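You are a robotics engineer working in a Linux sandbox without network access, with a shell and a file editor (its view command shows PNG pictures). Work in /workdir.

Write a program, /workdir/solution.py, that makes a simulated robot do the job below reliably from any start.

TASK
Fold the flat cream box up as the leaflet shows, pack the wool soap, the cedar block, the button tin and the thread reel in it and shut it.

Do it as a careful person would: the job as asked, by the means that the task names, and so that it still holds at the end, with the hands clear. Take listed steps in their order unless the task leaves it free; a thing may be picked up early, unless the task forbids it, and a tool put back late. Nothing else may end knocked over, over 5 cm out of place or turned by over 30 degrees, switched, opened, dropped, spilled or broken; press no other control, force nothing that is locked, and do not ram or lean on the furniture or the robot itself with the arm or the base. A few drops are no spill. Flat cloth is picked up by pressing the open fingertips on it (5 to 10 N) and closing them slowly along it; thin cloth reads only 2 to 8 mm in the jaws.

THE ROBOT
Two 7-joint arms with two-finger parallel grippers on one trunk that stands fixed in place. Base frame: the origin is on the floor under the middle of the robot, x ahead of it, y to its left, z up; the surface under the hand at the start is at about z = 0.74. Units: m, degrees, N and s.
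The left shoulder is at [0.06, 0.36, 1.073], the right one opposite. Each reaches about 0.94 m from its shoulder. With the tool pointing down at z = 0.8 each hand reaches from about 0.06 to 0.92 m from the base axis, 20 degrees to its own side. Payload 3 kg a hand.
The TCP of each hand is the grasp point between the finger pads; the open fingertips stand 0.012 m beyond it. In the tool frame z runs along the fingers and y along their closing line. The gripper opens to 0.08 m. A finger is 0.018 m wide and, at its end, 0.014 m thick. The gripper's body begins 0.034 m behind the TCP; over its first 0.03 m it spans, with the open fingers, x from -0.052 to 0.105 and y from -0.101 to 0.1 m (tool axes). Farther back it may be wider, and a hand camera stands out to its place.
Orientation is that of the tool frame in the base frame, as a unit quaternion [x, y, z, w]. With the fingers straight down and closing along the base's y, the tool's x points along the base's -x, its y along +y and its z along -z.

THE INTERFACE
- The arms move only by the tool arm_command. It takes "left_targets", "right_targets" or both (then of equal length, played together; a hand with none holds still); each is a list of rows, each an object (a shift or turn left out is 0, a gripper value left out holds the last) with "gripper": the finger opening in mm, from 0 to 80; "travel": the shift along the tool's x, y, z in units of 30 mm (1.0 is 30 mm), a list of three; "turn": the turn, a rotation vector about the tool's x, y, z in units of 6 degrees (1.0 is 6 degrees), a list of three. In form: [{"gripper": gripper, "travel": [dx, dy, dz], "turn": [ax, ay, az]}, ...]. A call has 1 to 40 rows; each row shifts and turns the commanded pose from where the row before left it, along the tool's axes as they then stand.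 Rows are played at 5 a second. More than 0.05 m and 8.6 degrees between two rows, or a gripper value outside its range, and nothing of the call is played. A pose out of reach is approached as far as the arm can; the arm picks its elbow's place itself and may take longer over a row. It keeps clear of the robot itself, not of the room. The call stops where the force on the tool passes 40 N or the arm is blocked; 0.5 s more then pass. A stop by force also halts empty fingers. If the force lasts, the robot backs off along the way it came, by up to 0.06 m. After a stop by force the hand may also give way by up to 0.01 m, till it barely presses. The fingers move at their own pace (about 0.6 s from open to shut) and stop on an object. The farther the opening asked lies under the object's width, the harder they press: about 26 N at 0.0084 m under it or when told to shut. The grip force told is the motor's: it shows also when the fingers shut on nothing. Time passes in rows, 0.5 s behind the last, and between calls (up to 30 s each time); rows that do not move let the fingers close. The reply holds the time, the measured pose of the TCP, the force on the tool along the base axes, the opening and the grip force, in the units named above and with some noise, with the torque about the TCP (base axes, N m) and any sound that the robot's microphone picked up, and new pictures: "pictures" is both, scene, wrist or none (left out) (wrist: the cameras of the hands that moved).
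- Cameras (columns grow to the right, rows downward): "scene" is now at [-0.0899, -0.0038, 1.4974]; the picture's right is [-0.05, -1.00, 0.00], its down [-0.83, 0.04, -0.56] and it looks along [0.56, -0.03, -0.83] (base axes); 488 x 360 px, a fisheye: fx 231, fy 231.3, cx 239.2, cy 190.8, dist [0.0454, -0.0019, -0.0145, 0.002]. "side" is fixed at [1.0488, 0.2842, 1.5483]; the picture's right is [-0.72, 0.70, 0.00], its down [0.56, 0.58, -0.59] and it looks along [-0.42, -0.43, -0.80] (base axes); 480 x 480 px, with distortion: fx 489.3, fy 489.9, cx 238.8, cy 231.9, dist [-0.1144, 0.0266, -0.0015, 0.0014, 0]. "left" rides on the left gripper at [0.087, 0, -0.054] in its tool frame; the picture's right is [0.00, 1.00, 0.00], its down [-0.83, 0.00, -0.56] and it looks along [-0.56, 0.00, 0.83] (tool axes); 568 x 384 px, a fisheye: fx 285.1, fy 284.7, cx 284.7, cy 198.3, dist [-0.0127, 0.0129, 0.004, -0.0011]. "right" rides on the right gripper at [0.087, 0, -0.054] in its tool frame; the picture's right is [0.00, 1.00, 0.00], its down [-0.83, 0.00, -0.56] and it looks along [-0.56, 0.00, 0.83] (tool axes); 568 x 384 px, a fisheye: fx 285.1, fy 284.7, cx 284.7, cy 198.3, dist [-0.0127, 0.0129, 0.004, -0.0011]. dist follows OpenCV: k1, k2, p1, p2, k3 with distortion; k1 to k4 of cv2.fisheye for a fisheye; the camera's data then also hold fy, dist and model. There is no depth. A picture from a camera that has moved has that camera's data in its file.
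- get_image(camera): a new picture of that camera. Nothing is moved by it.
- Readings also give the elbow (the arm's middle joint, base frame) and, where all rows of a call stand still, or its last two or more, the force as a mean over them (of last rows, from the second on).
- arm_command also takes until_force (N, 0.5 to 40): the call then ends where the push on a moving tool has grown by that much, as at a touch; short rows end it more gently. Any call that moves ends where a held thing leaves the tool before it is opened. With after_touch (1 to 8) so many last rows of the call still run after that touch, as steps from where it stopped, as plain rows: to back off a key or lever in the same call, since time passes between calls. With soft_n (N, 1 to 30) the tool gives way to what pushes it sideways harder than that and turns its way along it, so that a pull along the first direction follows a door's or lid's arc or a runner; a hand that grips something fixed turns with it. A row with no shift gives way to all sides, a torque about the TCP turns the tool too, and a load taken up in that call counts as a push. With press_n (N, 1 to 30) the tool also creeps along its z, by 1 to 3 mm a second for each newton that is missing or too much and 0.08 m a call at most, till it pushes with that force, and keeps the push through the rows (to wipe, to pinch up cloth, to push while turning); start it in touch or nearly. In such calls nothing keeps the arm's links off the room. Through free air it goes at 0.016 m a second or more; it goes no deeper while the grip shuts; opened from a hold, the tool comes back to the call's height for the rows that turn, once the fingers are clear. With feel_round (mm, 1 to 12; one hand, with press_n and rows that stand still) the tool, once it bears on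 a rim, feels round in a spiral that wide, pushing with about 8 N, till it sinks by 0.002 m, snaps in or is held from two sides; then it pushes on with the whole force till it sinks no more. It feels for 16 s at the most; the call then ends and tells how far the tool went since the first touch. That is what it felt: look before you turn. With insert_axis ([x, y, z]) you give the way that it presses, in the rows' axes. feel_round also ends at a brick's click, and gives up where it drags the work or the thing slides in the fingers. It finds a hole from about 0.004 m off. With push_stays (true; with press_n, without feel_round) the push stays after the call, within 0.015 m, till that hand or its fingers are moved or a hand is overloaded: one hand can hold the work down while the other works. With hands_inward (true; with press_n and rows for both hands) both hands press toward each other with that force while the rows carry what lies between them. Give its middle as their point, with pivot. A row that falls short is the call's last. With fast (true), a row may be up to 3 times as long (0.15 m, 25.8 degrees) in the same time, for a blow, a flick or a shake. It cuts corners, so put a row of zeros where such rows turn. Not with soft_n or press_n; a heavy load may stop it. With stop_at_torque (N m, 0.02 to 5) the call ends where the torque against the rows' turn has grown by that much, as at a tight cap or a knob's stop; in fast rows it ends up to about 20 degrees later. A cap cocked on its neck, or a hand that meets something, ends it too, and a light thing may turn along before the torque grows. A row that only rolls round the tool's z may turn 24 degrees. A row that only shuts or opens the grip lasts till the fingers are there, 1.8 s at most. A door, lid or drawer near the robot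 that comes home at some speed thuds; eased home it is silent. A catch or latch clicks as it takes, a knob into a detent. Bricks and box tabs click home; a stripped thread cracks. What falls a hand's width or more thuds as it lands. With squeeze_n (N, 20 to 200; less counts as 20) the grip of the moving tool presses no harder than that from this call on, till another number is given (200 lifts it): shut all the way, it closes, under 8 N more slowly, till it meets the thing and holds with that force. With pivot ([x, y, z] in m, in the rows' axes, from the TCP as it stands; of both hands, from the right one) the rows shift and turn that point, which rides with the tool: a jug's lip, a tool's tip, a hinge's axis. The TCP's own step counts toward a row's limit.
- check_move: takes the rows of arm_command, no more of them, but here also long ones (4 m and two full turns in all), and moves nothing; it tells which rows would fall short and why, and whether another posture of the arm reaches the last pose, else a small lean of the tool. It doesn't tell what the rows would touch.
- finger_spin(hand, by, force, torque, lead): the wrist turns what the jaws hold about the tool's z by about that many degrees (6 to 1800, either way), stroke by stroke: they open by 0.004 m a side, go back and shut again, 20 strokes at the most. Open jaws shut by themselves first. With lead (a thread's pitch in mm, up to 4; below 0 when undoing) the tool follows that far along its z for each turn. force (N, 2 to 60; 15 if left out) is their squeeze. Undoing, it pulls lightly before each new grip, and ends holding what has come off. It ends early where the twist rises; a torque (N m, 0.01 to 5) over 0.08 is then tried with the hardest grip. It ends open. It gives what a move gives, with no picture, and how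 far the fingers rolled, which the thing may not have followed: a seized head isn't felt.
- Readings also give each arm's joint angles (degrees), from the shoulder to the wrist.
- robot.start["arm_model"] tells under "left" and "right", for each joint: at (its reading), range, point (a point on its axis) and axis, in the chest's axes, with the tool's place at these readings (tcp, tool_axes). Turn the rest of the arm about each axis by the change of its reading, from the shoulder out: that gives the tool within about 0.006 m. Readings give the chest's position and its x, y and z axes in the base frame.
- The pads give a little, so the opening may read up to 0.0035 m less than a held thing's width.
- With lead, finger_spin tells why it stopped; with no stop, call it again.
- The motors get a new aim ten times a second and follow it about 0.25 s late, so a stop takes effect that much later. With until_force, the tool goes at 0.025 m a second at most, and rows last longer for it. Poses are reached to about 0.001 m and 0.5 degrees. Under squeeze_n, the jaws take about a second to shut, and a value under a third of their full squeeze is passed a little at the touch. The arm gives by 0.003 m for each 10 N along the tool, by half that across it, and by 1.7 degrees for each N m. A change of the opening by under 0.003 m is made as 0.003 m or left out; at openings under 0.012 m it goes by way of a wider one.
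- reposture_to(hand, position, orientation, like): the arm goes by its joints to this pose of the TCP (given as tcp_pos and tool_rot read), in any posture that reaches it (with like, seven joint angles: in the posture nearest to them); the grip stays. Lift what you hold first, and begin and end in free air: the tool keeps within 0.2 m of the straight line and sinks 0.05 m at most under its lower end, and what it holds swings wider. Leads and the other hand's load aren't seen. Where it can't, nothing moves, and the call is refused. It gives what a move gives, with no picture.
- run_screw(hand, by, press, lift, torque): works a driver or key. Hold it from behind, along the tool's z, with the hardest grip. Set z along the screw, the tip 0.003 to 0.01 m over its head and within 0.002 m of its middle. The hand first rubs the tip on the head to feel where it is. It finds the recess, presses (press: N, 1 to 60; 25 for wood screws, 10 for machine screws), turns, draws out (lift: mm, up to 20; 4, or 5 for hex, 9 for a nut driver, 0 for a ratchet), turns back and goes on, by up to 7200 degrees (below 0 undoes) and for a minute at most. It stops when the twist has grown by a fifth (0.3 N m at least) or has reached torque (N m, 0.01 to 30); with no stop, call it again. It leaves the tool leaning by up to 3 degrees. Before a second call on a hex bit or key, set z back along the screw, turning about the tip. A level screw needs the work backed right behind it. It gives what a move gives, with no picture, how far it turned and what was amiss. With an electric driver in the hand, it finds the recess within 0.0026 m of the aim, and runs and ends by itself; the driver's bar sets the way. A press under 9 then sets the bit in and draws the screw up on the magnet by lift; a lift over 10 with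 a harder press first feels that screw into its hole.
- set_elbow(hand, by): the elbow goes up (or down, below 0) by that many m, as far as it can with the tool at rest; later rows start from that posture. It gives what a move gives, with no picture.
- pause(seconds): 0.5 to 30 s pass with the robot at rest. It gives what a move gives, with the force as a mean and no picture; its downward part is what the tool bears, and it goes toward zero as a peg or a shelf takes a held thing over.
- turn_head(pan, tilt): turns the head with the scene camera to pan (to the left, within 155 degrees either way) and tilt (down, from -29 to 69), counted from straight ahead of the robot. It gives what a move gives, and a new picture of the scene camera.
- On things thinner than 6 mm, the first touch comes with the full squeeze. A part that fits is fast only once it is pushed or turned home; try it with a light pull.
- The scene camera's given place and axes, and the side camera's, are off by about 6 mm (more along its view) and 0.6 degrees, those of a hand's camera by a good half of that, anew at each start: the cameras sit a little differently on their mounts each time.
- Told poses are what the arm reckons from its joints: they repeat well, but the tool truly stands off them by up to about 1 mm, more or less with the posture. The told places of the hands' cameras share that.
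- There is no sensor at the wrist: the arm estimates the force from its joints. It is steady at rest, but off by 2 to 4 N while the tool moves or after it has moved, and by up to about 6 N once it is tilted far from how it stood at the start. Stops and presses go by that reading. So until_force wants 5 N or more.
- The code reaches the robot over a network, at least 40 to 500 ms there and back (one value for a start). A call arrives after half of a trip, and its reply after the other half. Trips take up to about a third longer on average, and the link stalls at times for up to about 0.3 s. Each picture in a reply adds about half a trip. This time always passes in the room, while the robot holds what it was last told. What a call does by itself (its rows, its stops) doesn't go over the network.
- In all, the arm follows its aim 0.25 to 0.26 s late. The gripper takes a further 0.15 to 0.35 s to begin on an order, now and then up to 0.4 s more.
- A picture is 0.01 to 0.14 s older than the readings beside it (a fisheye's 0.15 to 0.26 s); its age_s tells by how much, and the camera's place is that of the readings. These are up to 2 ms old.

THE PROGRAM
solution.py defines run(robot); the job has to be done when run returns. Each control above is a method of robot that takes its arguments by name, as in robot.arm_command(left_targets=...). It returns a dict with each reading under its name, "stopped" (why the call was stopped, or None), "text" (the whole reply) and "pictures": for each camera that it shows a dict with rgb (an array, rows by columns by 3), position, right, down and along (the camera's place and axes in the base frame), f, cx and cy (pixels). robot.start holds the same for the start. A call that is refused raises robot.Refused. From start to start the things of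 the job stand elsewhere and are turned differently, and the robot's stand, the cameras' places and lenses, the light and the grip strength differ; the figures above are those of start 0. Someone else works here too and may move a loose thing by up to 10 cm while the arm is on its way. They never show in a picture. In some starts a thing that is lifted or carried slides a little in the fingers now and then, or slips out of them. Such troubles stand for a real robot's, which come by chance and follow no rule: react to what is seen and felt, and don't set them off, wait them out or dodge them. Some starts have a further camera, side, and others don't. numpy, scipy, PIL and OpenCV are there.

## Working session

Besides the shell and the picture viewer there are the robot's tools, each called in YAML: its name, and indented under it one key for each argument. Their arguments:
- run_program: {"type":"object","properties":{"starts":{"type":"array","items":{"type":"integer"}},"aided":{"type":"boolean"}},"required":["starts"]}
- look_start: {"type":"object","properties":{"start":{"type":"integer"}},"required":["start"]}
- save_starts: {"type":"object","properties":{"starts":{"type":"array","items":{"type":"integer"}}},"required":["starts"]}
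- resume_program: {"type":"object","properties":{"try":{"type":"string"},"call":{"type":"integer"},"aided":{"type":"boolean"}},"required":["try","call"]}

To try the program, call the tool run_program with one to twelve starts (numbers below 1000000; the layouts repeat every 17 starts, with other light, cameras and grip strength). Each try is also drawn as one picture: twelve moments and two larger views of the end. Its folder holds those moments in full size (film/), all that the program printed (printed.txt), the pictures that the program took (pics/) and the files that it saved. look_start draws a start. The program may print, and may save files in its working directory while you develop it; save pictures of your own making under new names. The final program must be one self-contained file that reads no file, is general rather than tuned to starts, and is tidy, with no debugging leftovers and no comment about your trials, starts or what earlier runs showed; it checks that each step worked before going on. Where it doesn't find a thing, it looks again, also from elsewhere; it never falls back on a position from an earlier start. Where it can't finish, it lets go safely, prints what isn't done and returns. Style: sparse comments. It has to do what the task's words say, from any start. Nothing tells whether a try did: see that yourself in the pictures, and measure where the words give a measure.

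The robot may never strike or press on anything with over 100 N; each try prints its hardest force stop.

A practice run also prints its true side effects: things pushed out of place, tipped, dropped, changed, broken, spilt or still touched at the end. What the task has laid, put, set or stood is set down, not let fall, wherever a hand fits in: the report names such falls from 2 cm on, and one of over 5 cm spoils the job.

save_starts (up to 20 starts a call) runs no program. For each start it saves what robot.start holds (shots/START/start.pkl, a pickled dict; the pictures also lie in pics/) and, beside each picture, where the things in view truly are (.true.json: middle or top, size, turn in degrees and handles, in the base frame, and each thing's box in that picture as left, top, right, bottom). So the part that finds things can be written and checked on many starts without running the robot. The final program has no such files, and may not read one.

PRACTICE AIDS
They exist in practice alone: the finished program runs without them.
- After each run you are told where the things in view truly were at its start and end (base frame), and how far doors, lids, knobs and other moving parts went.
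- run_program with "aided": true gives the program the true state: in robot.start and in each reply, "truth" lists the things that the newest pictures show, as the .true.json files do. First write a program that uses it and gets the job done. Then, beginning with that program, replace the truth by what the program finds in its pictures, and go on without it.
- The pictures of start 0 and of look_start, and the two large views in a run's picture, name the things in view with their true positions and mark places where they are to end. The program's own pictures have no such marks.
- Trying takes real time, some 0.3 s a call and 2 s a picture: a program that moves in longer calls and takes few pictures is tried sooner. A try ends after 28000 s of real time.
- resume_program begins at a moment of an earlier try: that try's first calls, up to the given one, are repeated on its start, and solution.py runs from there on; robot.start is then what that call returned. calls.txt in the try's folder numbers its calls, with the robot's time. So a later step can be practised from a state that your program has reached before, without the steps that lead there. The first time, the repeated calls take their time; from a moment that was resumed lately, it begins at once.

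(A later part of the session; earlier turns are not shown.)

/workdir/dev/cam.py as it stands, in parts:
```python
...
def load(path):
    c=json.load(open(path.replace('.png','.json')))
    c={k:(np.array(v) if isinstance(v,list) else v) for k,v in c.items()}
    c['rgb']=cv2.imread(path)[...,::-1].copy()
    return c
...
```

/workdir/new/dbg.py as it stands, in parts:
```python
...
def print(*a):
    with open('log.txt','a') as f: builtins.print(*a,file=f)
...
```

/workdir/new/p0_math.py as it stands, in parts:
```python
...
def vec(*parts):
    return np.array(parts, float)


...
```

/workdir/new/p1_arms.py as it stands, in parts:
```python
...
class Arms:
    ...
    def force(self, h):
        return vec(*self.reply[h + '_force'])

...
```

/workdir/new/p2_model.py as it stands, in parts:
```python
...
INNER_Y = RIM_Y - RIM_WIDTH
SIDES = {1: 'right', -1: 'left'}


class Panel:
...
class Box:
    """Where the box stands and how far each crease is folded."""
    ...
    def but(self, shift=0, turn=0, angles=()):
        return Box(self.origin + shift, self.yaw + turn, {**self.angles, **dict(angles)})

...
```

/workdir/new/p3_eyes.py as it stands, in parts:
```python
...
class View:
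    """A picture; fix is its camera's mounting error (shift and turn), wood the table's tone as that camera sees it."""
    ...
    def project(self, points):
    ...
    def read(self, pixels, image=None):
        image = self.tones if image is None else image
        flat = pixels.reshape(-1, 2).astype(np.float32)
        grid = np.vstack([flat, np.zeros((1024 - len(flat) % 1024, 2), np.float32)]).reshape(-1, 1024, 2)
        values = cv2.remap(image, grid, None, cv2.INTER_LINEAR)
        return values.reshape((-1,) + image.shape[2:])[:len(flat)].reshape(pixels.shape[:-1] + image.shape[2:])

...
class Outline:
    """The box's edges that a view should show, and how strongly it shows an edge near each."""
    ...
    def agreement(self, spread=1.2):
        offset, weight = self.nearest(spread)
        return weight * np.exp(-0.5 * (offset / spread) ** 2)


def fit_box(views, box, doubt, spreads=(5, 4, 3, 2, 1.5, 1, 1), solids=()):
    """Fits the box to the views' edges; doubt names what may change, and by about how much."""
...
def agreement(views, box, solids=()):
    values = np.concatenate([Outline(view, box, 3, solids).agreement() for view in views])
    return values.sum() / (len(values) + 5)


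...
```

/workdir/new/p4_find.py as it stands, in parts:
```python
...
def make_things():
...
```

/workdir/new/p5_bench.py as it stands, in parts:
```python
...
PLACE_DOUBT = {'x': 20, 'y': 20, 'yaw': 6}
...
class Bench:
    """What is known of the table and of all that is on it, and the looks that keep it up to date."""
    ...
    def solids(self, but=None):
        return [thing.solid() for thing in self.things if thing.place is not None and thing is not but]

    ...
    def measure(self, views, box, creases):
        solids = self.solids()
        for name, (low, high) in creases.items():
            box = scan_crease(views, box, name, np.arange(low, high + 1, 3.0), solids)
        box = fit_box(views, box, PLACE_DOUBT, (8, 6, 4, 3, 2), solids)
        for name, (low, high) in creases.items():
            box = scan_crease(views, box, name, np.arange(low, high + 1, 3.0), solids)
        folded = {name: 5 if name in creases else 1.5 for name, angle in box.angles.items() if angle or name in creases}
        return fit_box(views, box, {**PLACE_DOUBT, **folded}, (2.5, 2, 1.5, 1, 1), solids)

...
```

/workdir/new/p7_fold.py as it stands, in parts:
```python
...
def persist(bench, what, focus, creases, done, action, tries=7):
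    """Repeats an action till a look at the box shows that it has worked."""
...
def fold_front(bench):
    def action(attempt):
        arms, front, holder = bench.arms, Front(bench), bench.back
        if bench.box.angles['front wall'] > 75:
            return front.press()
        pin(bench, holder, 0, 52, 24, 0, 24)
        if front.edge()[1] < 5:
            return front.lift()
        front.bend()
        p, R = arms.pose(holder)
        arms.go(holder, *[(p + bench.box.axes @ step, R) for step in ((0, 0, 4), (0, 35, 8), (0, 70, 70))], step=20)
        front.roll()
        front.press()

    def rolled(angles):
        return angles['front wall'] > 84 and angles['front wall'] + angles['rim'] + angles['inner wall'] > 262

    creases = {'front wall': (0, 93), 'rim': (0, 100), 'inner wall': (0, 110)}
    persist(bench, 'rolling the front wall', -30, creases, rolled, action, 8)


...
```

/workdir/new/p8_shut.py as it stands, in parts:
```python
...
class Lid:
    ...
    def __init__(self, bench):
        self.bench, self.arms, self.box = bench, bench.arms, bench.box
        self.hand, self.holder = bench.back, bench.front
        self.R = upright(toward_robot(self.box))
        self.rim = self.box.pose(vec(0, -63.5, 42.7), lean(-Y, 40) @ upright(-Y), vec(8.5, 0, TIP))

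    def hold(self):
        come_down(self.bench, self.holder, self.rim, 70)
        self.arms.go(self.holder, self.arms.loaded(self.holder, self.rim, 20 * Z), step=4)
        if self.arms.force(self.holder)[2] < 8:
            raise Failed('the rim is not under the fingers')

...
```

resume_program:
  try: "090_start9"
  call: 235
  aided: true

```text
start 9: the program ran to its end; ended at 880 s after 232 calls; force stops 0; side effects: none; picture: runs/091_start9/film.png
truly, at the start (base frame, m): flat cream box middle [0.631, -0.127, 0.741], turned 159.0 degrees; wool soap middle [0.77, -0.28, 0.749], turned 99.0 degrees; flat cream box inside top [0.631, -0.128, 0.743], turned 159.0 degrees; cedar block middle [0.855, -0.137, 0.749], turned 16.0 degrees; button tin middle [0.407, -0.063, 0.749], turned 78.0 degrees; thread reel middle [0.393, -0.203, 0.75], turned 90.0 degrees; box leaflet middle [0.619, -0.488, 0.873], turned -172.0 degrees; flat cream box lid flap middle [0.545, -0.355, 0.741], turned to 0.0 degrees (shut 90.0, open 0.0); flat cream box lid middle [0.572, -0.283, 0.741], turned to -0.0 degrees (shut 90.0, open 0.0); flat cream box right lid wing middle [0.486, -0.253, 0.741], turned to 0.0 degrees (shut 90.0, open 0.0); flat cream box right front ear middle [0.568, -0.009, 0.741], turned to -0.0 degrees (shut 90.0, open 0.0); flat cream box left lid wing middle [0.657, -0.318, 0.741], turned to 0.0 degrees (shut 90.0, open 0.0); flat cream box inner wall middle [0.678, -0.003, 0.741], turned to 0.0 degrees (shut 90.0, open 0.0); flat cream box back wall middle [0.601, -0.207, 0.741], turned to -0.0 degrees (shut 90.0, open 0.0); flat cream box wall top middle [0.67, -0.024, 0.741], turned to -0.0 degrees (shut 90.0, open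 0.0); flat cream box right back ear middle [0.507, -0.171, 0.741], turned to 0.0 degrees (shut 90.0, open 0.0)
truly, at the end (base frame, m): flat cream box middle [0.591, 0.106, 0.741], turned 177.0 degrees; wool soap middle [0.554, 0.12, 0.752], turned 177.0 degrees; flat cream box inside top [0.591, 0.104, 0.743], turned 177.0 degrees; cedar block middle [0.629, 0.119, 0.752], turned -3.0 degrees; button tin middle [0.56, 0.081, 0.752], turned 75.0 degrees; thread reel middle [0.623, 0.072, 0.753], turned 118.0 degrees; flat cream box lid flap middle [0.585, -0.023, 0.886], turned to 48.2 degrees (shut 90.0, open 0.0); flat cream box wall top middle [0.594, 0.169, 0.781], turned to 86.1 degrees (shut 90.0, open 0.0); flat cream box left lid wing middle [0.661, -0.005, 0.82], turned to 96.3 degrees (shut 90.0, open 0.0); flat cream box left front ear middle [0.652, 0.166, 0.761], turned to 89.5 degrees (shut 90.0, open 0.0); flat cream box left side middle [0.673, 0.102, 0.761], turned to 88.7 degrees (shut 90.0, open 0.0); flat cream box lid middle [0.585, -0.014, 0.814], turned to 54.1 degrees (shut 90.0, open 0.0); flat cream box inner wall middle [0.594, 0.165, 0.762], turned to 92.8 degrees (shut 90.0, open 0.0); flat cream box front wall middle [0.594, 0.173, 0.761], turned to 89.2 degrees (shut 90.0, open 0.0); flat cream box left back ear middle [0.648, 0.039, 0.761], turned to 88.3 degrees (shut 90.0, open 0.0); flat cream box right lid wing middle [0.511, 0.002, 0.821], turned to 96.6 degrees (shut 90.0, open 0.0)
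truly, parts that move: flat cream box lid flap turns from 90 (shut) to 0 (open) degrees: 0 at the start, 0 to 96.5 on the way, 48.2 at the end; flat cream box lid turns from 90 (shut) to 0 (open) degrees: -0 at the start, -0 to 100.5 on the way, 54.1 at the end; flat cream box right lid wing turns from 90 (shut) to 0 (open) degrees: 0 at the start, 0 to 161.8 on the way, 96.6 at the end; flat cream box right front ear turns from 90 (shut) to 0 (open) degrees: -0 at the start, -0 to 90.6 on the way, 89.5 at the end; flat cream box left lid wing turns from 90 (shut) to 0 (open) degrees: 0 at the start, 0 to 161.3 on the way, 96.3 at the end; flat cream box inner wall turns from 90 (shut) to 0 (open) degrees: 0 at the start, 0 to 108.3 on the way, 92.8 at the end; flat cream box back wall turns from 90 (shut) to 0 (open) degrees: -0 at the start, -0.2 to 41.1 on the way, 21.9 at the end; flat cream box wall top turns from 90 (shut) to 0 (open) degrees: -0 at the start, -0 to 98.7 on the way, 86.1 at the end
```

```bash
cd /workdir/new && ./lg 1 . 230
```

```text
=== runs/091_start9
  look 239 ag=0.68 at [584.1  10.8 740.2] 177.2 err [ 0.1 -1.2] 0.2 rim=91(81)
   lift 0.1 shift 1.2
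  look 254 ag=0.67 at [584.8  10.5 740.2] 177.3 err [ 0.8 -0.5] 0.3 rim=91(81) Rwing=9
  look 267 ag=0.71 at [584.9  10.2 740.2] 177.5 err [ 0.9 -0.8] 0.5 rim=91(81) Rwing=96(97)
   lift 3.2 shift 0.4
  look 285 ag=0.71 at [585.6  10.  740.2] 177.2 err [ 0.6 -1. ] 0.2 rim=91(81) Lwing=97(96)
## fold_wings call 285 t 537.0
   lift 4.2 shift -0.1
  look 303 ag=0.70 at [586.3   9.4 740.2] 177.1 err [ 1.3 -1.6] 0.1 rim=90(81) flap=50(51)
## fold_flap call 303 t 572.2
  look 306 ag=0.78 at [586.3   9.6 740.2] 177.2 err [ 1.3 -1.4] 0.2 rim=90(81) Lfe=93(90)
  look 322 ag=0.69 at [586.1   9.4 740.2] 177.1 err [ 1.1 -1.6] 0.1 rim=91(86) inner=99(93) back=42(41) flap=51(45) Lfe=93(90)
## raise_back_wall call 322 t 617.9
  carry 325 wool soap right turn 270 tilt -10 lift 10 2 [ 773. -276.] -> [764.  20.] off [  -7. -302.] err (array([-13.,  -2.]), 0, 0)
  look 329 ag=0.71 at [586.1   8.9 740.2] 177.1 err [ 1.1 -2.1] 0.1 rim=91(86) inner=98(93) flap=51(45) Lfe=93(90)
  carry 341 wool soap right turn 270 tilt -10 lift 10 2 [ 757. -282.] -> [764.  20.] off [0. 0.] err (array([-11.,  -2.]), 0, 0)
  look 345 ag=0.70 at [586.2   9.  740.2] 177.1 err [ 1.2 -2. ] 0.1 rim=92(86) inner=98(93) flap=51(45) Lfe=93(90)
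  carry 357 wool soap left turn 0 tilt 0 lift 49 2 [764.  20.] -> [551.   25.8] off [-1. -1.] err (array([ 2. , -0.2]), 1, 0)
  look 361 ag=0.70 at [586.4   8.8 740.2] 177.1 err [ 1.4 -2.2] 0.1 rim=92(86) inner=98(93) flap=51(45) Lfe=93(90)
  carry 373 cedar block right turn 180 tilt 19 lift 10 2 [ 856. -133.] -> [804.  16.] off [-2.  0.] err (array([-1., -1.]), 2, 0)
  look 377 ag=0.70 at [586.2   9.1 740.2] 177.0 err [ 1.2 -1.9] 0.0 rim=93(86) inner=98(93) flap=51(45) Lfe=93(90)
  carry 389 cedar block left turn 0 tilt -19 lift 49 2 [802.  16.] -> [623.1  24.3] off [0. 0.] err (array([0.1, 0.3]), 1, 0)
  look 393 ag=0.70 at [586.3  10.  740.2] 177.4 err [ 0.3 -2. ] 0.4 rim=93(86) inner=98(93) flap=51(45) Lfe=93(90)
  carry 405 button tin left turn 90 tilt 0 lift 49 2 [380. -64.] -> [554.9 -19.6] off [1. 0.] err (array([ 0.9, -0.6]), 0, 0)
  look 409 ag=0.70 at [586.3  10.2 740.2] 177.4 err [ 0.3 -1.8] 0.4 rim=94(86) inner=98(93) flap=51(45) Lfe=94(90)
  carry 421 thread reel left turn 60 tilt 0 lift 49 3 [ 383. -203.] -> [616.9 -22.3] off [2. 0.] err (array([ 1.9, -0.3]), 0, 0)
  look 425 ag=0.68 at [586.5   9.7 740.2] 177.4 err [ 0.5 -2.3] 0.4 rim=94(86) inner=98(93) flap=51(45) Lfe=94(90)
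## pack call 425 t 798.0
  look 428 ag=0.70 at [586.6   9.6 740.2] 177.4 err [ 0.6 -2.4] 0.4 rim=94(86) inner=97(93) flap=52(45) Lfe=94(90)
  look 452 ag=0.25 at [587.3  10.5 740.2] 177.1 err [ -3.7 -95.5] 0.1 rim=94(86) inner=97(93) back=91 lid=23(54) flap=50(48) Lfe=94(90)
  look 452 ag=0.22 at [606.5 151.3 740.2] 174.3 err [15.5 45.3] -2.7 rim=94(86) inner=97(93) back=34 lid=39(54) flap=50(48) Lfe=94(90)
  look 452 ag=0.17 at [252.9 -23.6 740.2] 170.7 err [-338.1 -129.6] -6.3 rim=94(86) inner=98(93) back=45 lid=2(54) flap=66(48) Lfe=94(90)
_name__)
    ~^^^
  File "solution.py", line 1516, in shut
    persist(bench, 'shutting the lid', 0, LID_CREASES, closed, action, 1)
    ~~~~~~~^^^^^^^^^^^^^^^^^^^^^^^^^^^^^^^^^^^^^^^^^^^^^^^^^^^^^^^^^^^^^^
  File "solution.py", line 1187, in persist
    bench.look(focus, creases if attempt else ())
    ~~~~~~~~~~^^^^^^^^^^^^^^^^^^^^^^^^^^^^^^^^^^^
  File "solution.py", line 841, in look
    self.find_box(yaws, PLACE_DOUBT)
    ~~~~~~~~~~~~~^^^^^^^^^^^^^^^^^^^
  File "solution.py", line 791, in find_box
    raise Failed('the box is not to be seen')
<run_path>.Failed: the box is not to be seen
16:19:02
```

View /workdir/runs/091_start9/film.png

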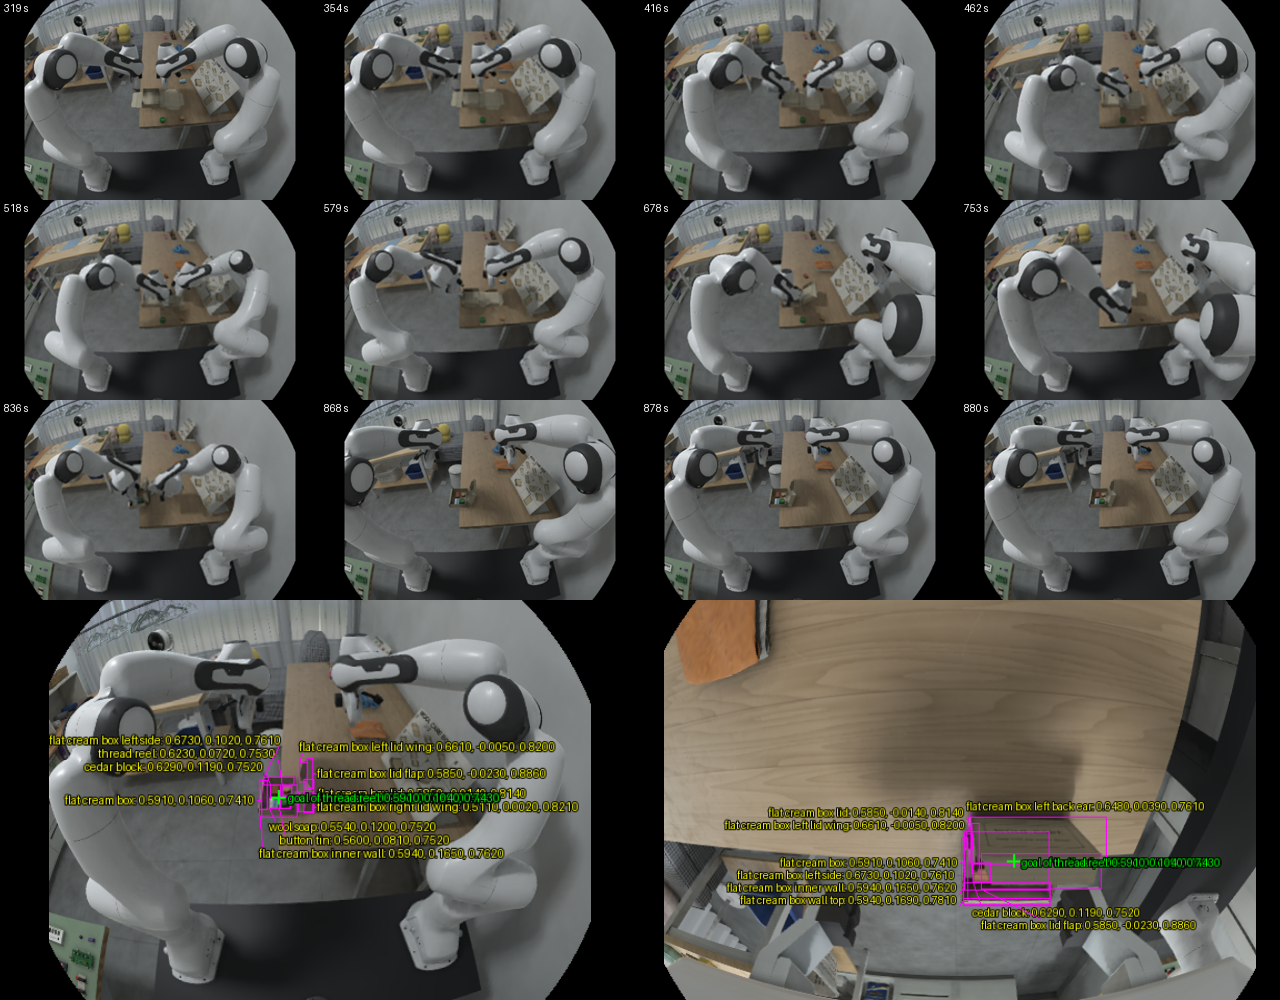

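```bash
cd /workdir && awk '($1>=306 && $1<=321) || ($1>=428 && $1<=451)' runs/091_start9/trace.txt | cut -c1-170
```

```text
307 579 come_down<hold L[-0.7 -56.1 103.1] lag[-0.7 0.9 -0.1] F[-1 0 2] g70
308 581 come_down<hold L[0.4 -57.3 55.9] lag[0.4 -0.3 -0.3] F[0 0 2] g70
309 583 hold<raise_back L[0.6 -57.2 48.4] lag[-0.6 -1 6.8] F[1 -2 19] g70
310 587 come_down<raise_back l F[1 0 19] R[0 239.4 78 ] lag[-0.1 -0.7 -0.1] F[1 0 0] g44
311 589 come_down<raise_back l F[1 -1 19] R[-0.5 240.3 31.6] lag[-0.5 0.2 0.5] F[0 2 1] g44
312 592 raise_back<<lambda> l F[0 0 18] R[-0.7 232 15.5] lag[-0.7 0.2 0.5] F[2 1 2] g3
313 597 raise_back<<lambda> l F[0 0 18] R[0 59.9 175.8] lag[-0.1 0.8 1 ] F[-3 2 1] g3
315 608 raise_back<<lambda> l F[1 -1 18] R[0.1 169.7 140.2] lag[0.2 0.6 1.1] F[-2 -1 -0] g3
316 610 raise_back<<lambda> l F[0 0 17] R[-0.1 169.8 140.2] lag[-0.1 0.6 1.1] F[0 0 1] g50
317 612 raise_back<<lambda> l F[0 0 17] R[-0.3 164.6 195.7] lag[-0.2 0.2 0.8] F[-1 0 0] g50
318 613 ease_off<persist L[0.6 -57.7 51.5] lag[0.1 -0.6 -0.5] F[0 -1 1] g70 R[-0.1 164.8 199.7] lag[0.2 0.2 0 ] F[-1 0 0] g50
319 614 fly<look L[1.2 -57.9 140.3] lag[0.6 -0.8 -0.5] F[-1 -1 1] g70 R[-0.2 164.7 199.7] lag[0.1 0.1 0 ] F[0 0 1] g50
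320 618 fly<look L[-0.1 -60.3 172.9] lag[-0.1 -0.3 -0.1] F[1 0 0] g80 R[-0.2 140.1 173.3] lag[-0.2 0.2 0.3] F[-1 0 1] g80
429 804 come_down<hold L[0.1 -57 103.5] lag[0.1 0 0.3] F[-2 1 1] g70
430 807 come_down<hold L[0.4 -56.4 56.3] lag[0.4 0.6 0.1] F[-1 0 1] g70
431 808 hold<bring_over L[1.4 -54.7 45.5] lag[0 1.5 4 ] F[-1 2 8] g70
432 812 bring_over<action R[-0.7 257.4 114 ] lag[-0.7 0.8 0 ] F[-1 0 1] g0
433 816 bring_over<action R[-0.3 93 138.8] lag[-0.3 1.2 -0.4] F[-1 0 1] g0
434 819 bring_over<action R[-1.1 45.6 66.8] lag[-1.1 1.1 2.1] F[-1 2 7] g60
435 820 bring_over<action R[-0.9 44.9 55.1] lag[-0.8 1 2.3] F[0 2 7] g60
436 823 tuck_in<action L[0.9 -97.3 96.4] lag[0.9 0.1 0.4] F[-1 0 0] g70
437 826 tuck_in<action L[1 -49.2 81.9] lag[1 0.6 0.2] F[-1 -1 0] g70
438 827 tuck_in<action L[0.3 -52.3 72.8] lag[0.3 0.2 0.1] F[-1 1 1] g70 R[-1.1 42.6 50 ] lag[-1 0.7 1.1] F[0 1 6] g60
439 829 tuck_in<action L[0.7 -54.3 63.8] lag[0.7 0.7 0.4] F[-1 0 1] g70 R[-0.7 42 45.4] lag[-0.6 0.1 2.1] F[-1 1 6] g60
440 830 tuck_in<action L[1.4 -55.7 55.6] lag[1.4 0.6 -0.6] F[-1 0 0] g70 R[-0.7 42.2 40.7] lag[-0.7 0.3 1.6] F[1 0 6] g60
441 832 tuck_in<action L[0.7 -57.1 51.2] lag[0.7 0.1 0.3] F[0 0 -0] g70 R[-0.6 41.9 37.9] lag[-0.6 0 2 ] F[1 0 7] g60
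442 833 tuck_in<action L[0.9 -57 47.6] lag[0.9 0.7 0 ] F[-1 0 2] g70 R[-0.1 43.1 33.5] lag[-0.2 1.1 0.8] F[1 0 2] g60
443 836 tuck_in<action L[0.3 -92.3 58.2] lag[0.4 0 0.5] F[-1 0 1] g70
444 838 press<action R[-0.6 43 26.4] lag[-0.6 1 1.3] F[1 0 1] g60
446 851 press<action R[-0.2 48.1 37.3] lag[-0.2 0.1 1.6] F[-1 0 2] g60
447 853 press<action R[-0.4 48.3 116.1] lag[-0.4 0.3 0.4] F[1 1 -1] g60
448 854 ease_off<persist L[1.2 -91.8 61.9] lag[0.9 0.1 -0.2] F[0 0 1] g70 R[-0.6 48.6 120.7] lag[-0.2 0.3 0.6] F[0 0 -1] g60
449 856 fly<look L[1 -92.4 180.5] lag[0.7 -0.5 0.2] F[-1 0 0] g70 R[0.2 49.3 180.8] lag[0.6 1 0.5] F[0 -1 1] g60
450 860 fly<look L[-0.2 -100 188.8] lag[-0.3 0 0.1] F[0 0 0] g80 R[-0.5 100.3 189.5] lag[-0.4 0.4 0.8] F[-1 1 0] g80
```

```bash
cd /workdir && python3 - <<'E'
import pickle,glob,numpy as np
from PIL import Image
ims=[]
for n in (306,322,428,452):
    d=pickle.load(open('runs/091_start9/look_%03d.pkl'%n,'rb'))
    print(n,{k[15:]:round(t['now'],1) for k,t in d['truth'].items() if 'now' in t and ('back wall' in k or 'lid' in k or 'top' in k or 'front wall' in k)})
    if n in (322,428): ims.append(np.hstack([v[1]['rgb'] for v in d['views']]))
Image.fromarray(np.vstack(ims)).save('view/a.png')
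E
ls runs/091_start9/film; grep -c . runs/091_start9/calls.txt
```

```text
306 {'wall top': 80.8, 'front wall': 89.3, 'lid': 0.0, 'left lid wing': 96.4, 'right lid wing': 96.7, 'back wall': -0.1}
322 {'lid flap': 44.8, 'lid': 0.6, 'left lid wing': 96.3, 'right lid wing': 96.7, 'wall top': 85.9, 'front wall': 89.2, 'back wall': 41.1}
428 {'lid flap': 44.8, 'lid': 0.6, 'left lid wing': 96.3, 'right lid wing': 96.7, 'wall top': 85.9, 'front wall': 89.2, 'back wall': 40.9}
452 {'lid flap': 48.2, 'lid': 54.1, 'left lid wing': 96.3, 'right lid wing': 96.6, 'wall top': 86.1, 'front wall': 89.2}
00_319s.png
01_354s.png
02_416s.png
03_462s.png
04_518s.png
05_579s.png
06_678s.png
07_753s.png
08_836s.png
09_868s.png
10_878s.png
11_880s.png
467
```

View /workdir/view/a.png

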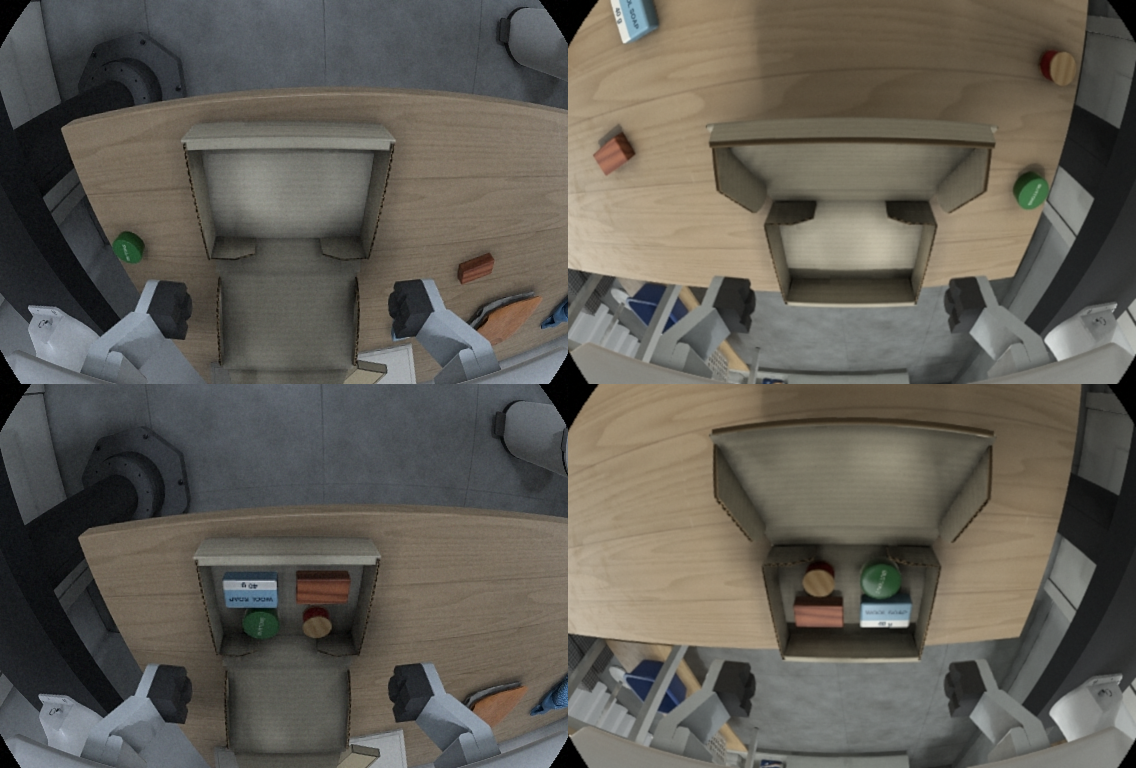

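```bash
cd /workdir/new && cat mk; cat > off.py <<'E'
import glob,pickle,sys
src=''.join(open(f).read() for f in sorted(glob.glob('/workdir/new/p[0-9]_*.py')))
exec(src)
np.set_printoptions(precision=1,suppress=True,linewidth=200)
def tname(n): return n[15:].replace('lid wing','wing').replace('lid flap','flap').replace('wall top','rim')
def load(f):
    d=pickle.load(open(f,'rb')); s=d['state']
    views=[View(c,p,d['hands'],s['fixes'][c],s['woods'][c]) for c,p in d['views']]
    b=Bench.__new__(Bench); b.things=make_things(); b.box=Box(**s['box']); b.fixes=s['fixes']; b.woods=s['woods']
    for t,(p,y) in zip(b.things,s['things']): t.place,t.yaw=p,y
    T=d['truth']; A={tname(n):t['now'] for n,t in T.items() if 'now' in t}
    return b,views,d,T.get('flat cream box'),A
def draw(views,box,name,scale=2):
    from PIL import Image
    out=[]
    for v in views:
        im=cv2.resize(v.picture['rgb'],None,fx=scale,fy=scale,interpolation=cv2.INTER_CUBIC)
        o=Outline(v,box,3); ag=o.agreement()
        for p,a in zip(v.project(o.points),ag): cv2.circle(im,tuple(int(round((c+0.5)*scale-0.5)) for c in p),1,(0,255,0) if a>0.5 else (255,0,0),-1)
        out.append(im[:, 110*scale:460*scale])
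    Image.fromarray(np.hstack(out)).save(name)
E
cat > o1.py <<'E'
exec(open('off.py').read())
for f in sorted(glob.glob('../runs/091_start9/look_*.pkl'))[:-1]:
    b,views,d,t,A=load(f)
    tb=b.box.but(angles=A)
    r=[]
    for vs in (views,views[:1],views[1:]):
        x=fit_box(vs,tb,PLACE_DOUBT,(3,2,1.5,1,1),b.solids()); r.append((x.origin[:2]-1000*vec(*t['centre'][:2])))
    print(f[-7:-4],t['centre'],*r,'ag %.2f'%agreement(views,x,b.solids()))
b,views,d,t,A=load('../runs/091_start9/look_428.pkl'); x=fit_box(views,b.box.but(angles=A),PLACE_DOUBT,(3,2,1.5,1,1),b.solids()); draw(views,x,'../view/a.png')
E
python3 o1.py
```

```text
#!/bin/bash
cd /workdir/new; cat "$@" > ../solution.py; python3 -m py_compile ../solution.py
239 [0.584, 0.012, 0.742] [ 0.3 -1.6] [ 0.2 -1.9] [ 0.4 -0.9] ag 0.67
254 [0.584, 0.011, 0.742] [ 0.9 -1. ] [ 1.1 -1.4] [ 0.1 -0.2] ag 0.59
267 [0.584, 0.011, 0.742] [ 0.9 -1.4] [ 1.  -1.6] [ 0.3 -0.6] ag 0.68
285 [0.585, 0.011, 0.742] [ 0.4 -1.4] [ 0.6 -1.6] [-0. -1.] ag 0.71
303 [0.585, 0.011, 0.742] [ 1.2 -2.1] [ 1.3 -2.2] [ 0.6 -1.9] ag 0.70
306 [0.585, 0.011, 0.742] [ 1.2 -1.7] [ 1.7 -1.8] [ 0.9 -1. ] ag 0.76
322 [0.585, 0.011, 0.741] [ 1.2 -1.3] [ 1.5 -1.1] [ 0.6 -1.3] ag 0.67
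329 [0.585, 0.011, 0.741] [ 1.  -1.4] [ 1.3 -1.7] [ 0.9 -1.2] ag 0.71
345 [0.585, 0.011, 0.741] [ 1.2 -1.4] [ 1.5 -1.4] [ 0.9 -1.4] ag 0.69
361 [0.585, 0.011, 0.741] [ 1.4 -1.4] [ 1.7 -1.7] [ 1.1 -1.3] ag 0.69
377 [0.585, 0.011, 0.741] [ 1.2 -1.4] [ 1.5 -1.4] [ 0.9 -1.4] ag 0.71
393 [0.586, 0.012, 0.741] [ 0.4 -1.5] [ 0.6 -1.5] [ 0.2 -1.4] ag 0.69
409 [0.586, 0.012, 0.741] [ 0.3 -1.2] [ 0.4 -1.3] [ 0.1 -1.1] ag 0.71
425 [0.586, 0.012, 0.741] [ 0.4 -1.4] [ 0.8 -1.6] [-0.1 -1.2] ag 0.67
428 [0.586, 0.012, 0.741] [ 0.6 -1.1] [ 0.9 -1.2] [ 0.  -0.9] ag 0.71
```

View /workdir/view/a.png

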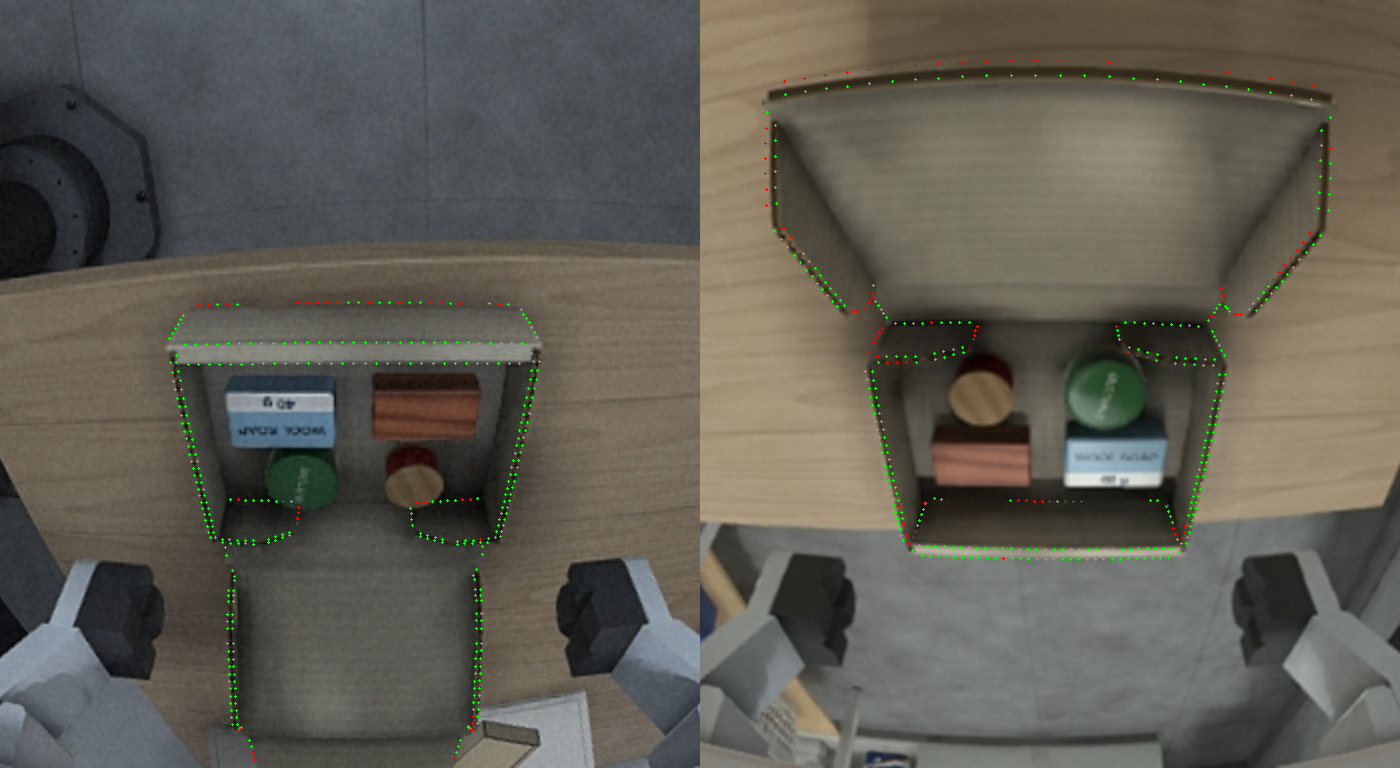

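```bash
cd /workdir/new && python3 - <<'E'
def sub(f,a,b):
    s=open(f).read(); assert s.count(a)==1,(f,a,s.count(a)); open(f,'w').write(s.replace(a,b))
sub('p5_bench.py',"""        folded = {name: 5 if name in creases else 1.5 for name, angle in box.angles.items() if angle or name in creases}
        return fit_box(views, box, {**PLACE_DOUBT, **folded}, (2.5, 2, 1.5, 1, 1), solids)""",
"""        return fit_box(views, box, {**PLACE_DOUBT, **dict.fromkeys(creases, 5)}, (2.5, 2, 1.5, 1, 1), solids)""")
sub('p7_fold.py',"""    persist(bench, 'rolling the front wall', -30, creases, rolled, action, 8)""",
"""    persist(bench, 'rolling the front wall', -30, creases, rolled, action, 8)
    bench.box.angles.update(TRAY)""")
sub('p2_model.py',"""SIDES = {1: 'right', -1: 'left'}
""","""SIDES = {1: 'right', -1: 'left'}
TRAY = {'front wall': 89.3, 'rim': 82, 'inner wall': 97, 'right front ear': 89.5, 'left front ear': 89.5}
""")
sub('p8_shut.py',"vec(0, -63.5, 42.7), lean","vec(0, -66.5, 42), lean")
sub('p8_shut.py',"""        if self.arms.force(self.holder)[2] < 8:""","""        if self.arms.force(self.holder)[2] < 11:""")
E
cat > extra.py <<'E'
def dbg_on(b): SPLIT[0]=0; PICS[0]=['left']; b.box.angles.update(TRAY); b.focus=None
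STAGES=[Bench.survey,arrange,fold_sides,fold_ears,fold_front,fold_wings,fold_flap,raise_back_wall,pack,dbg_on,shut]
E
./bld 091 425 dbg_on
```

```text
(no output)
```

resume_program:
  try: "091_start9"
  call: 425
  aided: true

```text
start 9: the program ran to its end; ended at 872 s after 50 calls; force stops 0; side effects: none; picture: runs/092_start9/film.png
truly, at the start (base frame, m): flat cream box middle [0.631, -0.127, 0.741], turned 159.0 degrees; wool soap middle [0.77, -0.28, 0.749], turned 99.0 degrees; flat cream box inside top [0.631, -0.128, 0.743], turned 159.0 degrees; cedar block middle [0.855, -0.137, 0.749], turned 16.0 degrees; button tin middle [0.407, -0.063, 0.749], turned 78.0 degrees; thread reel middle [0.393, -0.203, 0.75], turned 90.0 degrees; box leaflet middle [0.619, -0.488, 0.873], turned -172.0 degrees; flat cream box lid flap middle [0.545, -0.355, 0.741], turned to 0.0 degrees (shut 90.0, open 0.0); flat cream box lid middle [0.572, -0.283, 0.741], turned to -0.0 degrees (shut 90.0, open 0.0); flat cream box right lid wing middle [0.486, -0.253, 0.741], turned to 0.0 degrees (shut 90.0, open 0.0); flat cream box right front ear middle [0.568, -0.009, 0.741], turned to -0.0 degrees (shut 90.0, open 0.0); flat cream box left lid wing middle [0.657, -0.318, 0.741], turned to 0.0 degrees (shut 90.0, open 0.0); flat cream box inner wall middle [0.678, -0.003, 0.741], turned to 0.0 degrees (shut 90.0, open 0.0); flat cream box back wall middle [0.601, -0.207, 0.741], turned to -0.0 degrees (shut 90.0, open 0.0); flat cream box wall top middle [0.67, -0.024, 0.741], turned to -0.0 degrees (shut 90.0, open 0.0); flat cream box right back ear middle [0.507, -0.171, 0.741], turned to 0.0 degrees (shut 90.0, open 0.0)
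truly, at the end (base frame, m): flat cream box middle [0.585, 0.009, 0.741], turned 177.0 degrees; wool soap middle [0.548, 0.023, 0.752], turned 177.0 degrees; flat cream box inside top [0.585, 0.008, 0.743], turned 177.0 degrees; cedar block middle [0.622, 0.022, 0.752], turned -3.0 degrees; button tin middle [0.554, -0.021, 0.752], turned 76.0 degrees; flat cream box wall top middle [0.588, 0.073, 0.781], turned to 86.1 degrees (shut 90.0, open 0.0); flat cream box lid flap middle [0.588, 0.065, 0.766], turned to 86.0 degrees (shut 90.0, open 0.0); flat cream box front wall middle [0.588, 0.076, 0.761], turned to 89.2 degrees (shut 90.0, open 0.0); flat cream box inner wall middle [0.588, 0.069, 0.762], turned to 92.8 degrees (shut 90.0, open 0.0); flat cream box back wall middle [0.582, -0.058, 0.761], turned to 86.7 degrees (shut 90.0, open 0.0); flat cream box lid middle [0.585, 0.002, 0.781], turned to 93.1 degrees (shut 90.0, open 0.0); flat cream box left back ear middle [0.641, -0.057, 0.761], turned to 89.2 degrees (shut 90.0, open 0.0); flat cream box right back ear middle [0.523, -0.051, 0.761], turned to 89.3 degrees (shut 90.0, open 0.0); flat cream box left lid wing middle [0.66, 0.001, 0.766], turned to 95.3 degrees (shut 90.0, open 0.0); flat cream box right lid wing middle [0.509, 0.008, 0.766], turned to 95.7 degrees (shut 90.0, open 0.0); flat cream box right side middle [0.504, 0.013, 0.761], turned to 90.5 degrees (shut 90.0, open 0.0)
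truly, parts that move: flat cream box lid flap turns from 90 (shut) to 0 (open) degrees: 0 at the start, 0 to 105.8 on the way, 86 at the end; flat cream box lid turns from 90 (shut) to 0 (open) degrees: -0 at the start, -0 to 93.1 on the way, 93.1 at the end; flat cream box right lid wing turns from 90 (shut) to 0 (open) degrees: 0 at the start, 0 to 161.8 on the way, 95.7 at the end; flat cream box right front ear turns from 90 (shut) to 0 (open) degrees: -0 at the start, -0 to -0 on the way, -0 at the end; flat cream box left lid wing turns from 90 (shut) to 0 (open) degrees: 0 at the start, 0 to 161.3 on the way, 95.3 at the end; flat cream box inner wall turns from 90 (shut) to 0 (open) degrees: 0 at the start, 0 to 98 on the way, 92.8 at the end; flat cream box back wall turns from 90 (shut) to 0 (open) degrees: -0 at the start, -0.1 to 90.6 on the way, 86.7 at the end; flat cream box wall top turns from 90 (shut) to 0 (open) degrees: -0 at the start, -0 to 86.1 on the way, 86.1 at the end
```

```bash
cd /workdir/new && ./lg 1 . 230; cut -c1-220 ../runs/092_start9/trace.txt
```

```text
=== runs/092_start9
## dbg_on call 426 t 802.4
  look 430 ag=0.70 at [585.7   9.3 740.2] 177.2 err [ 0.7 -1.7] 0.2 rim=82(86) inner=97(93) flap=51(45)
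  look 475 ag=0.70 at [586.1   8.8 740.2] 177.5 err [ 1.1 -0.2] 0.5 rim=82(86) inner=97(93) back=87(87) lid=94(93) flap=54(86)
Traceback (most recent call last):
  File "solution.py", line 1570, in drive
    f(b); mark(b,f.__name__)
    ~^^^
  File "solution.py", line 1517, in shut
    persist(bench, 'shutting the lid', 0, LID_CREASES, closed, action, 1)
    ~~~~~~~^^^^^^^^^^^^^^^^^^^^^^^^^^^^^^^^^^^^^^^^^^^^^^^^^^^^^^^^^^^^^^
  File "solution.py", line 1196, in persist
    raise Failed(what + ' did not work')
<run_path>.Failed: shutting the lid did not work
18:21:23
427 804 fly<look L[0.2 -100.3 188.9] lag[0.2 -0.3 -0.5] F[0 0 -0] g80 R[0.1 99.7 189.3] lag[0.1 -0.3 -0.1] F[-1 1 1] g80 | [1.5 -1.2] 0 inner=93 flap=45 rim=86
431 808 come_down<hold L[-0.7 -59.5 102.7] lag[-0.7 0.5 0.2] F[0 0 2] g70 | [0.8 -1.7] 0 inner=93 flap=45 rim=86
433 811 come_down<hold L[0 -60.9 54.8] lag[0.1 -0.9 -0.7] F[-1 0 1] g70 | [0.8 -1.7] 0 inner=93 flap=45 rim=86
435 813 hold<bring_over L[0.4 -59.4 47.7] lag[-0.9 -0.2 6.9] F[2 0 18] g70 | [0.8 -1.7] 0 inner=93 flap=45 rim=86
437 817 bring_over<action l F[2 0 20] R[-0.5 256.6 114.6] lag[-0.6 0 0.6] F[0 0 1] g0 | [0.8 -1.7] 0 inner=93 flap=45 rim=86
439 821 bring_over<action l F[1 0 20] R[0.4 91.7 139.5] lag[0.3 -0.1 0.3] F[0 1 0] g0 | [0.8 -1.7] 0 back=80 inner=93 lid=6 rim=86
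441 824 bring_over<action l F[1 0 20] R[0.2 45 65.8] lag[0.2 0.4 1.2] F[1 0 2] g61 | [0.8 -1.7] 0 back=91 inner=93 lid=51 rim=86
443 826 bring_over<action l F[1 0 20] R[0.6 43.9 54.3] lag[0.6 0 1.6] F[0 0 4] g61 | [0.8 -1.7] 0 back=91 inner=93 lid=60 rim=86
445 829 tuck_in<action L[0.2 -98.2 95.2] lag[0.3 -0.7 -0.8] F[0 0 1] g70 | [0.8 -1.7] 0 back=91 inner=93 lid=59 rim=86
447 832 tuck_in<action L[-0.1 -52.8 82 ] lag[-0.1 -2.9 0.3] F[0 -7 3] g70 | [-0.4 1.3] 0 back=86 inner=93 lid=67 flap=95 rim=86
449 834 tuck_in<action L[0 -55.3 72.6] lag[0.1 -2.7 -0.1] F[-1 -4 3] g70 R[-0.8 44.8 51.9] lag[-0.8 2.7 3 ] F[2 6 8] g62 | [-0.4 1.3] 0 back=87 inner=93 lid=67 flap=102 rim=86
451 836 tuck_in<action L[-0.4 -56.8 63 ] lag[-0.4 -1.7 -0.4] F[0 -4 1] g70 R[-1.1 44.2 47 ] lag[-1.1 2.2 3.7] F[1 4 9] g62 | [-0.4 1.3] 0 back=88 inner=93 lid=71 flap=106 rim=86
453 838 tuck_in<action L[0.1 -58.6 55.5] lag[0.1 -2.2 -0.7] F[0 -4 2] g70 R[-1.5 44.8 42 ] lag[-1.5 2.8 3 ] F[0 4 7] g61 | [-0.4 1.3] 0 back=86 inner=93 lid=78 flap=101 rim=86
455 839 tuck_in<action L[-0.3 -59.1 50.3] lag[-0.2 -1.8 -0.6] F[-1 -4 1] g70 R[-1.6 45 39.3] lag[-1.6 3 3.5] F[-1 5 7] g62 | [-0.4 1.3] 0 back=85 inner=93 lid=81 flap=99 rim=86
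457 841 tuck_in<action L[0.4 -60.4 46.9] lag[0.4 -2.7 -0.7] F[1 -6 2] g70 R[-1.5 44.6 35.8] lag[-1.5 2.6 3.1] F[0 5 8] g62 | [-0.4 1.3] 0 back=86 inner=93 lid=84 flap=98 rim=86
459 844 tuck_in<action L[-0.3 -93.9 57.3] lag[-0.3 -1.6 -0.4] F[0 1 2] g70 | [0.7 -0.7] 0 back=86 inner=93 lid=85 flap=90 rim=86
461 846 press<action R[-0.5 42.3 27.3] lag[-0.5 0.3 2.2] F[1 0 6] g61 | [0.7 -0.7] 0 back=87 inner=93 lid=92 flap=87 rim=86
464 860 press<action R[0.1 48.4 37.4] lag[0 0.4 1.7] F[0 1 0] g61 | [0.7 0.3] 0 back=87 inner=93 lid=93 flap=86 rim=86
466 863 press<action R[0.4 47.7 116.3] lag[0.4 -0.3 0.6] F[1 1 0] g61 | [0.7 0.3] 0 back=87 inner=93 lid=93 flap=86 rim=86
468 864 ease_off<persist L[-0.3 -94.9 60.3] lag[0.1 -1.2 -0.9] F[0 0 1] g70 R[0 47.6 121.1] lag[-0.4 0 0.8] F[0 0 0] g61 | [0.7 0.3] 0 back=87 inner=93 lid=93 flap=86 rim=86
470 867 fly<look L[0.6 -95.2 181.4] lag[0.9 -1.5 0.4] F[-1 1 2] g70 R[0.5 47.6 181.8] lag[0.1 -0.1 0.8] F[-1 -1 -0] g61 | [0.7 0.3] 0 back=87 inner=93 lid=93 flap=86 rim=86
472 870 fly<look L[0.5 -100.7 189.2] lag[0.4 -0.7 -0.2] F[-1 0 -1] g80 R[-0.1 100.1 191 ] lag[-0.1 0.1 1.6] F[0 0 1] g80 | [0.7 0.3] 0 back=87 inner=93 lid=93 flap=86 rim=86
```

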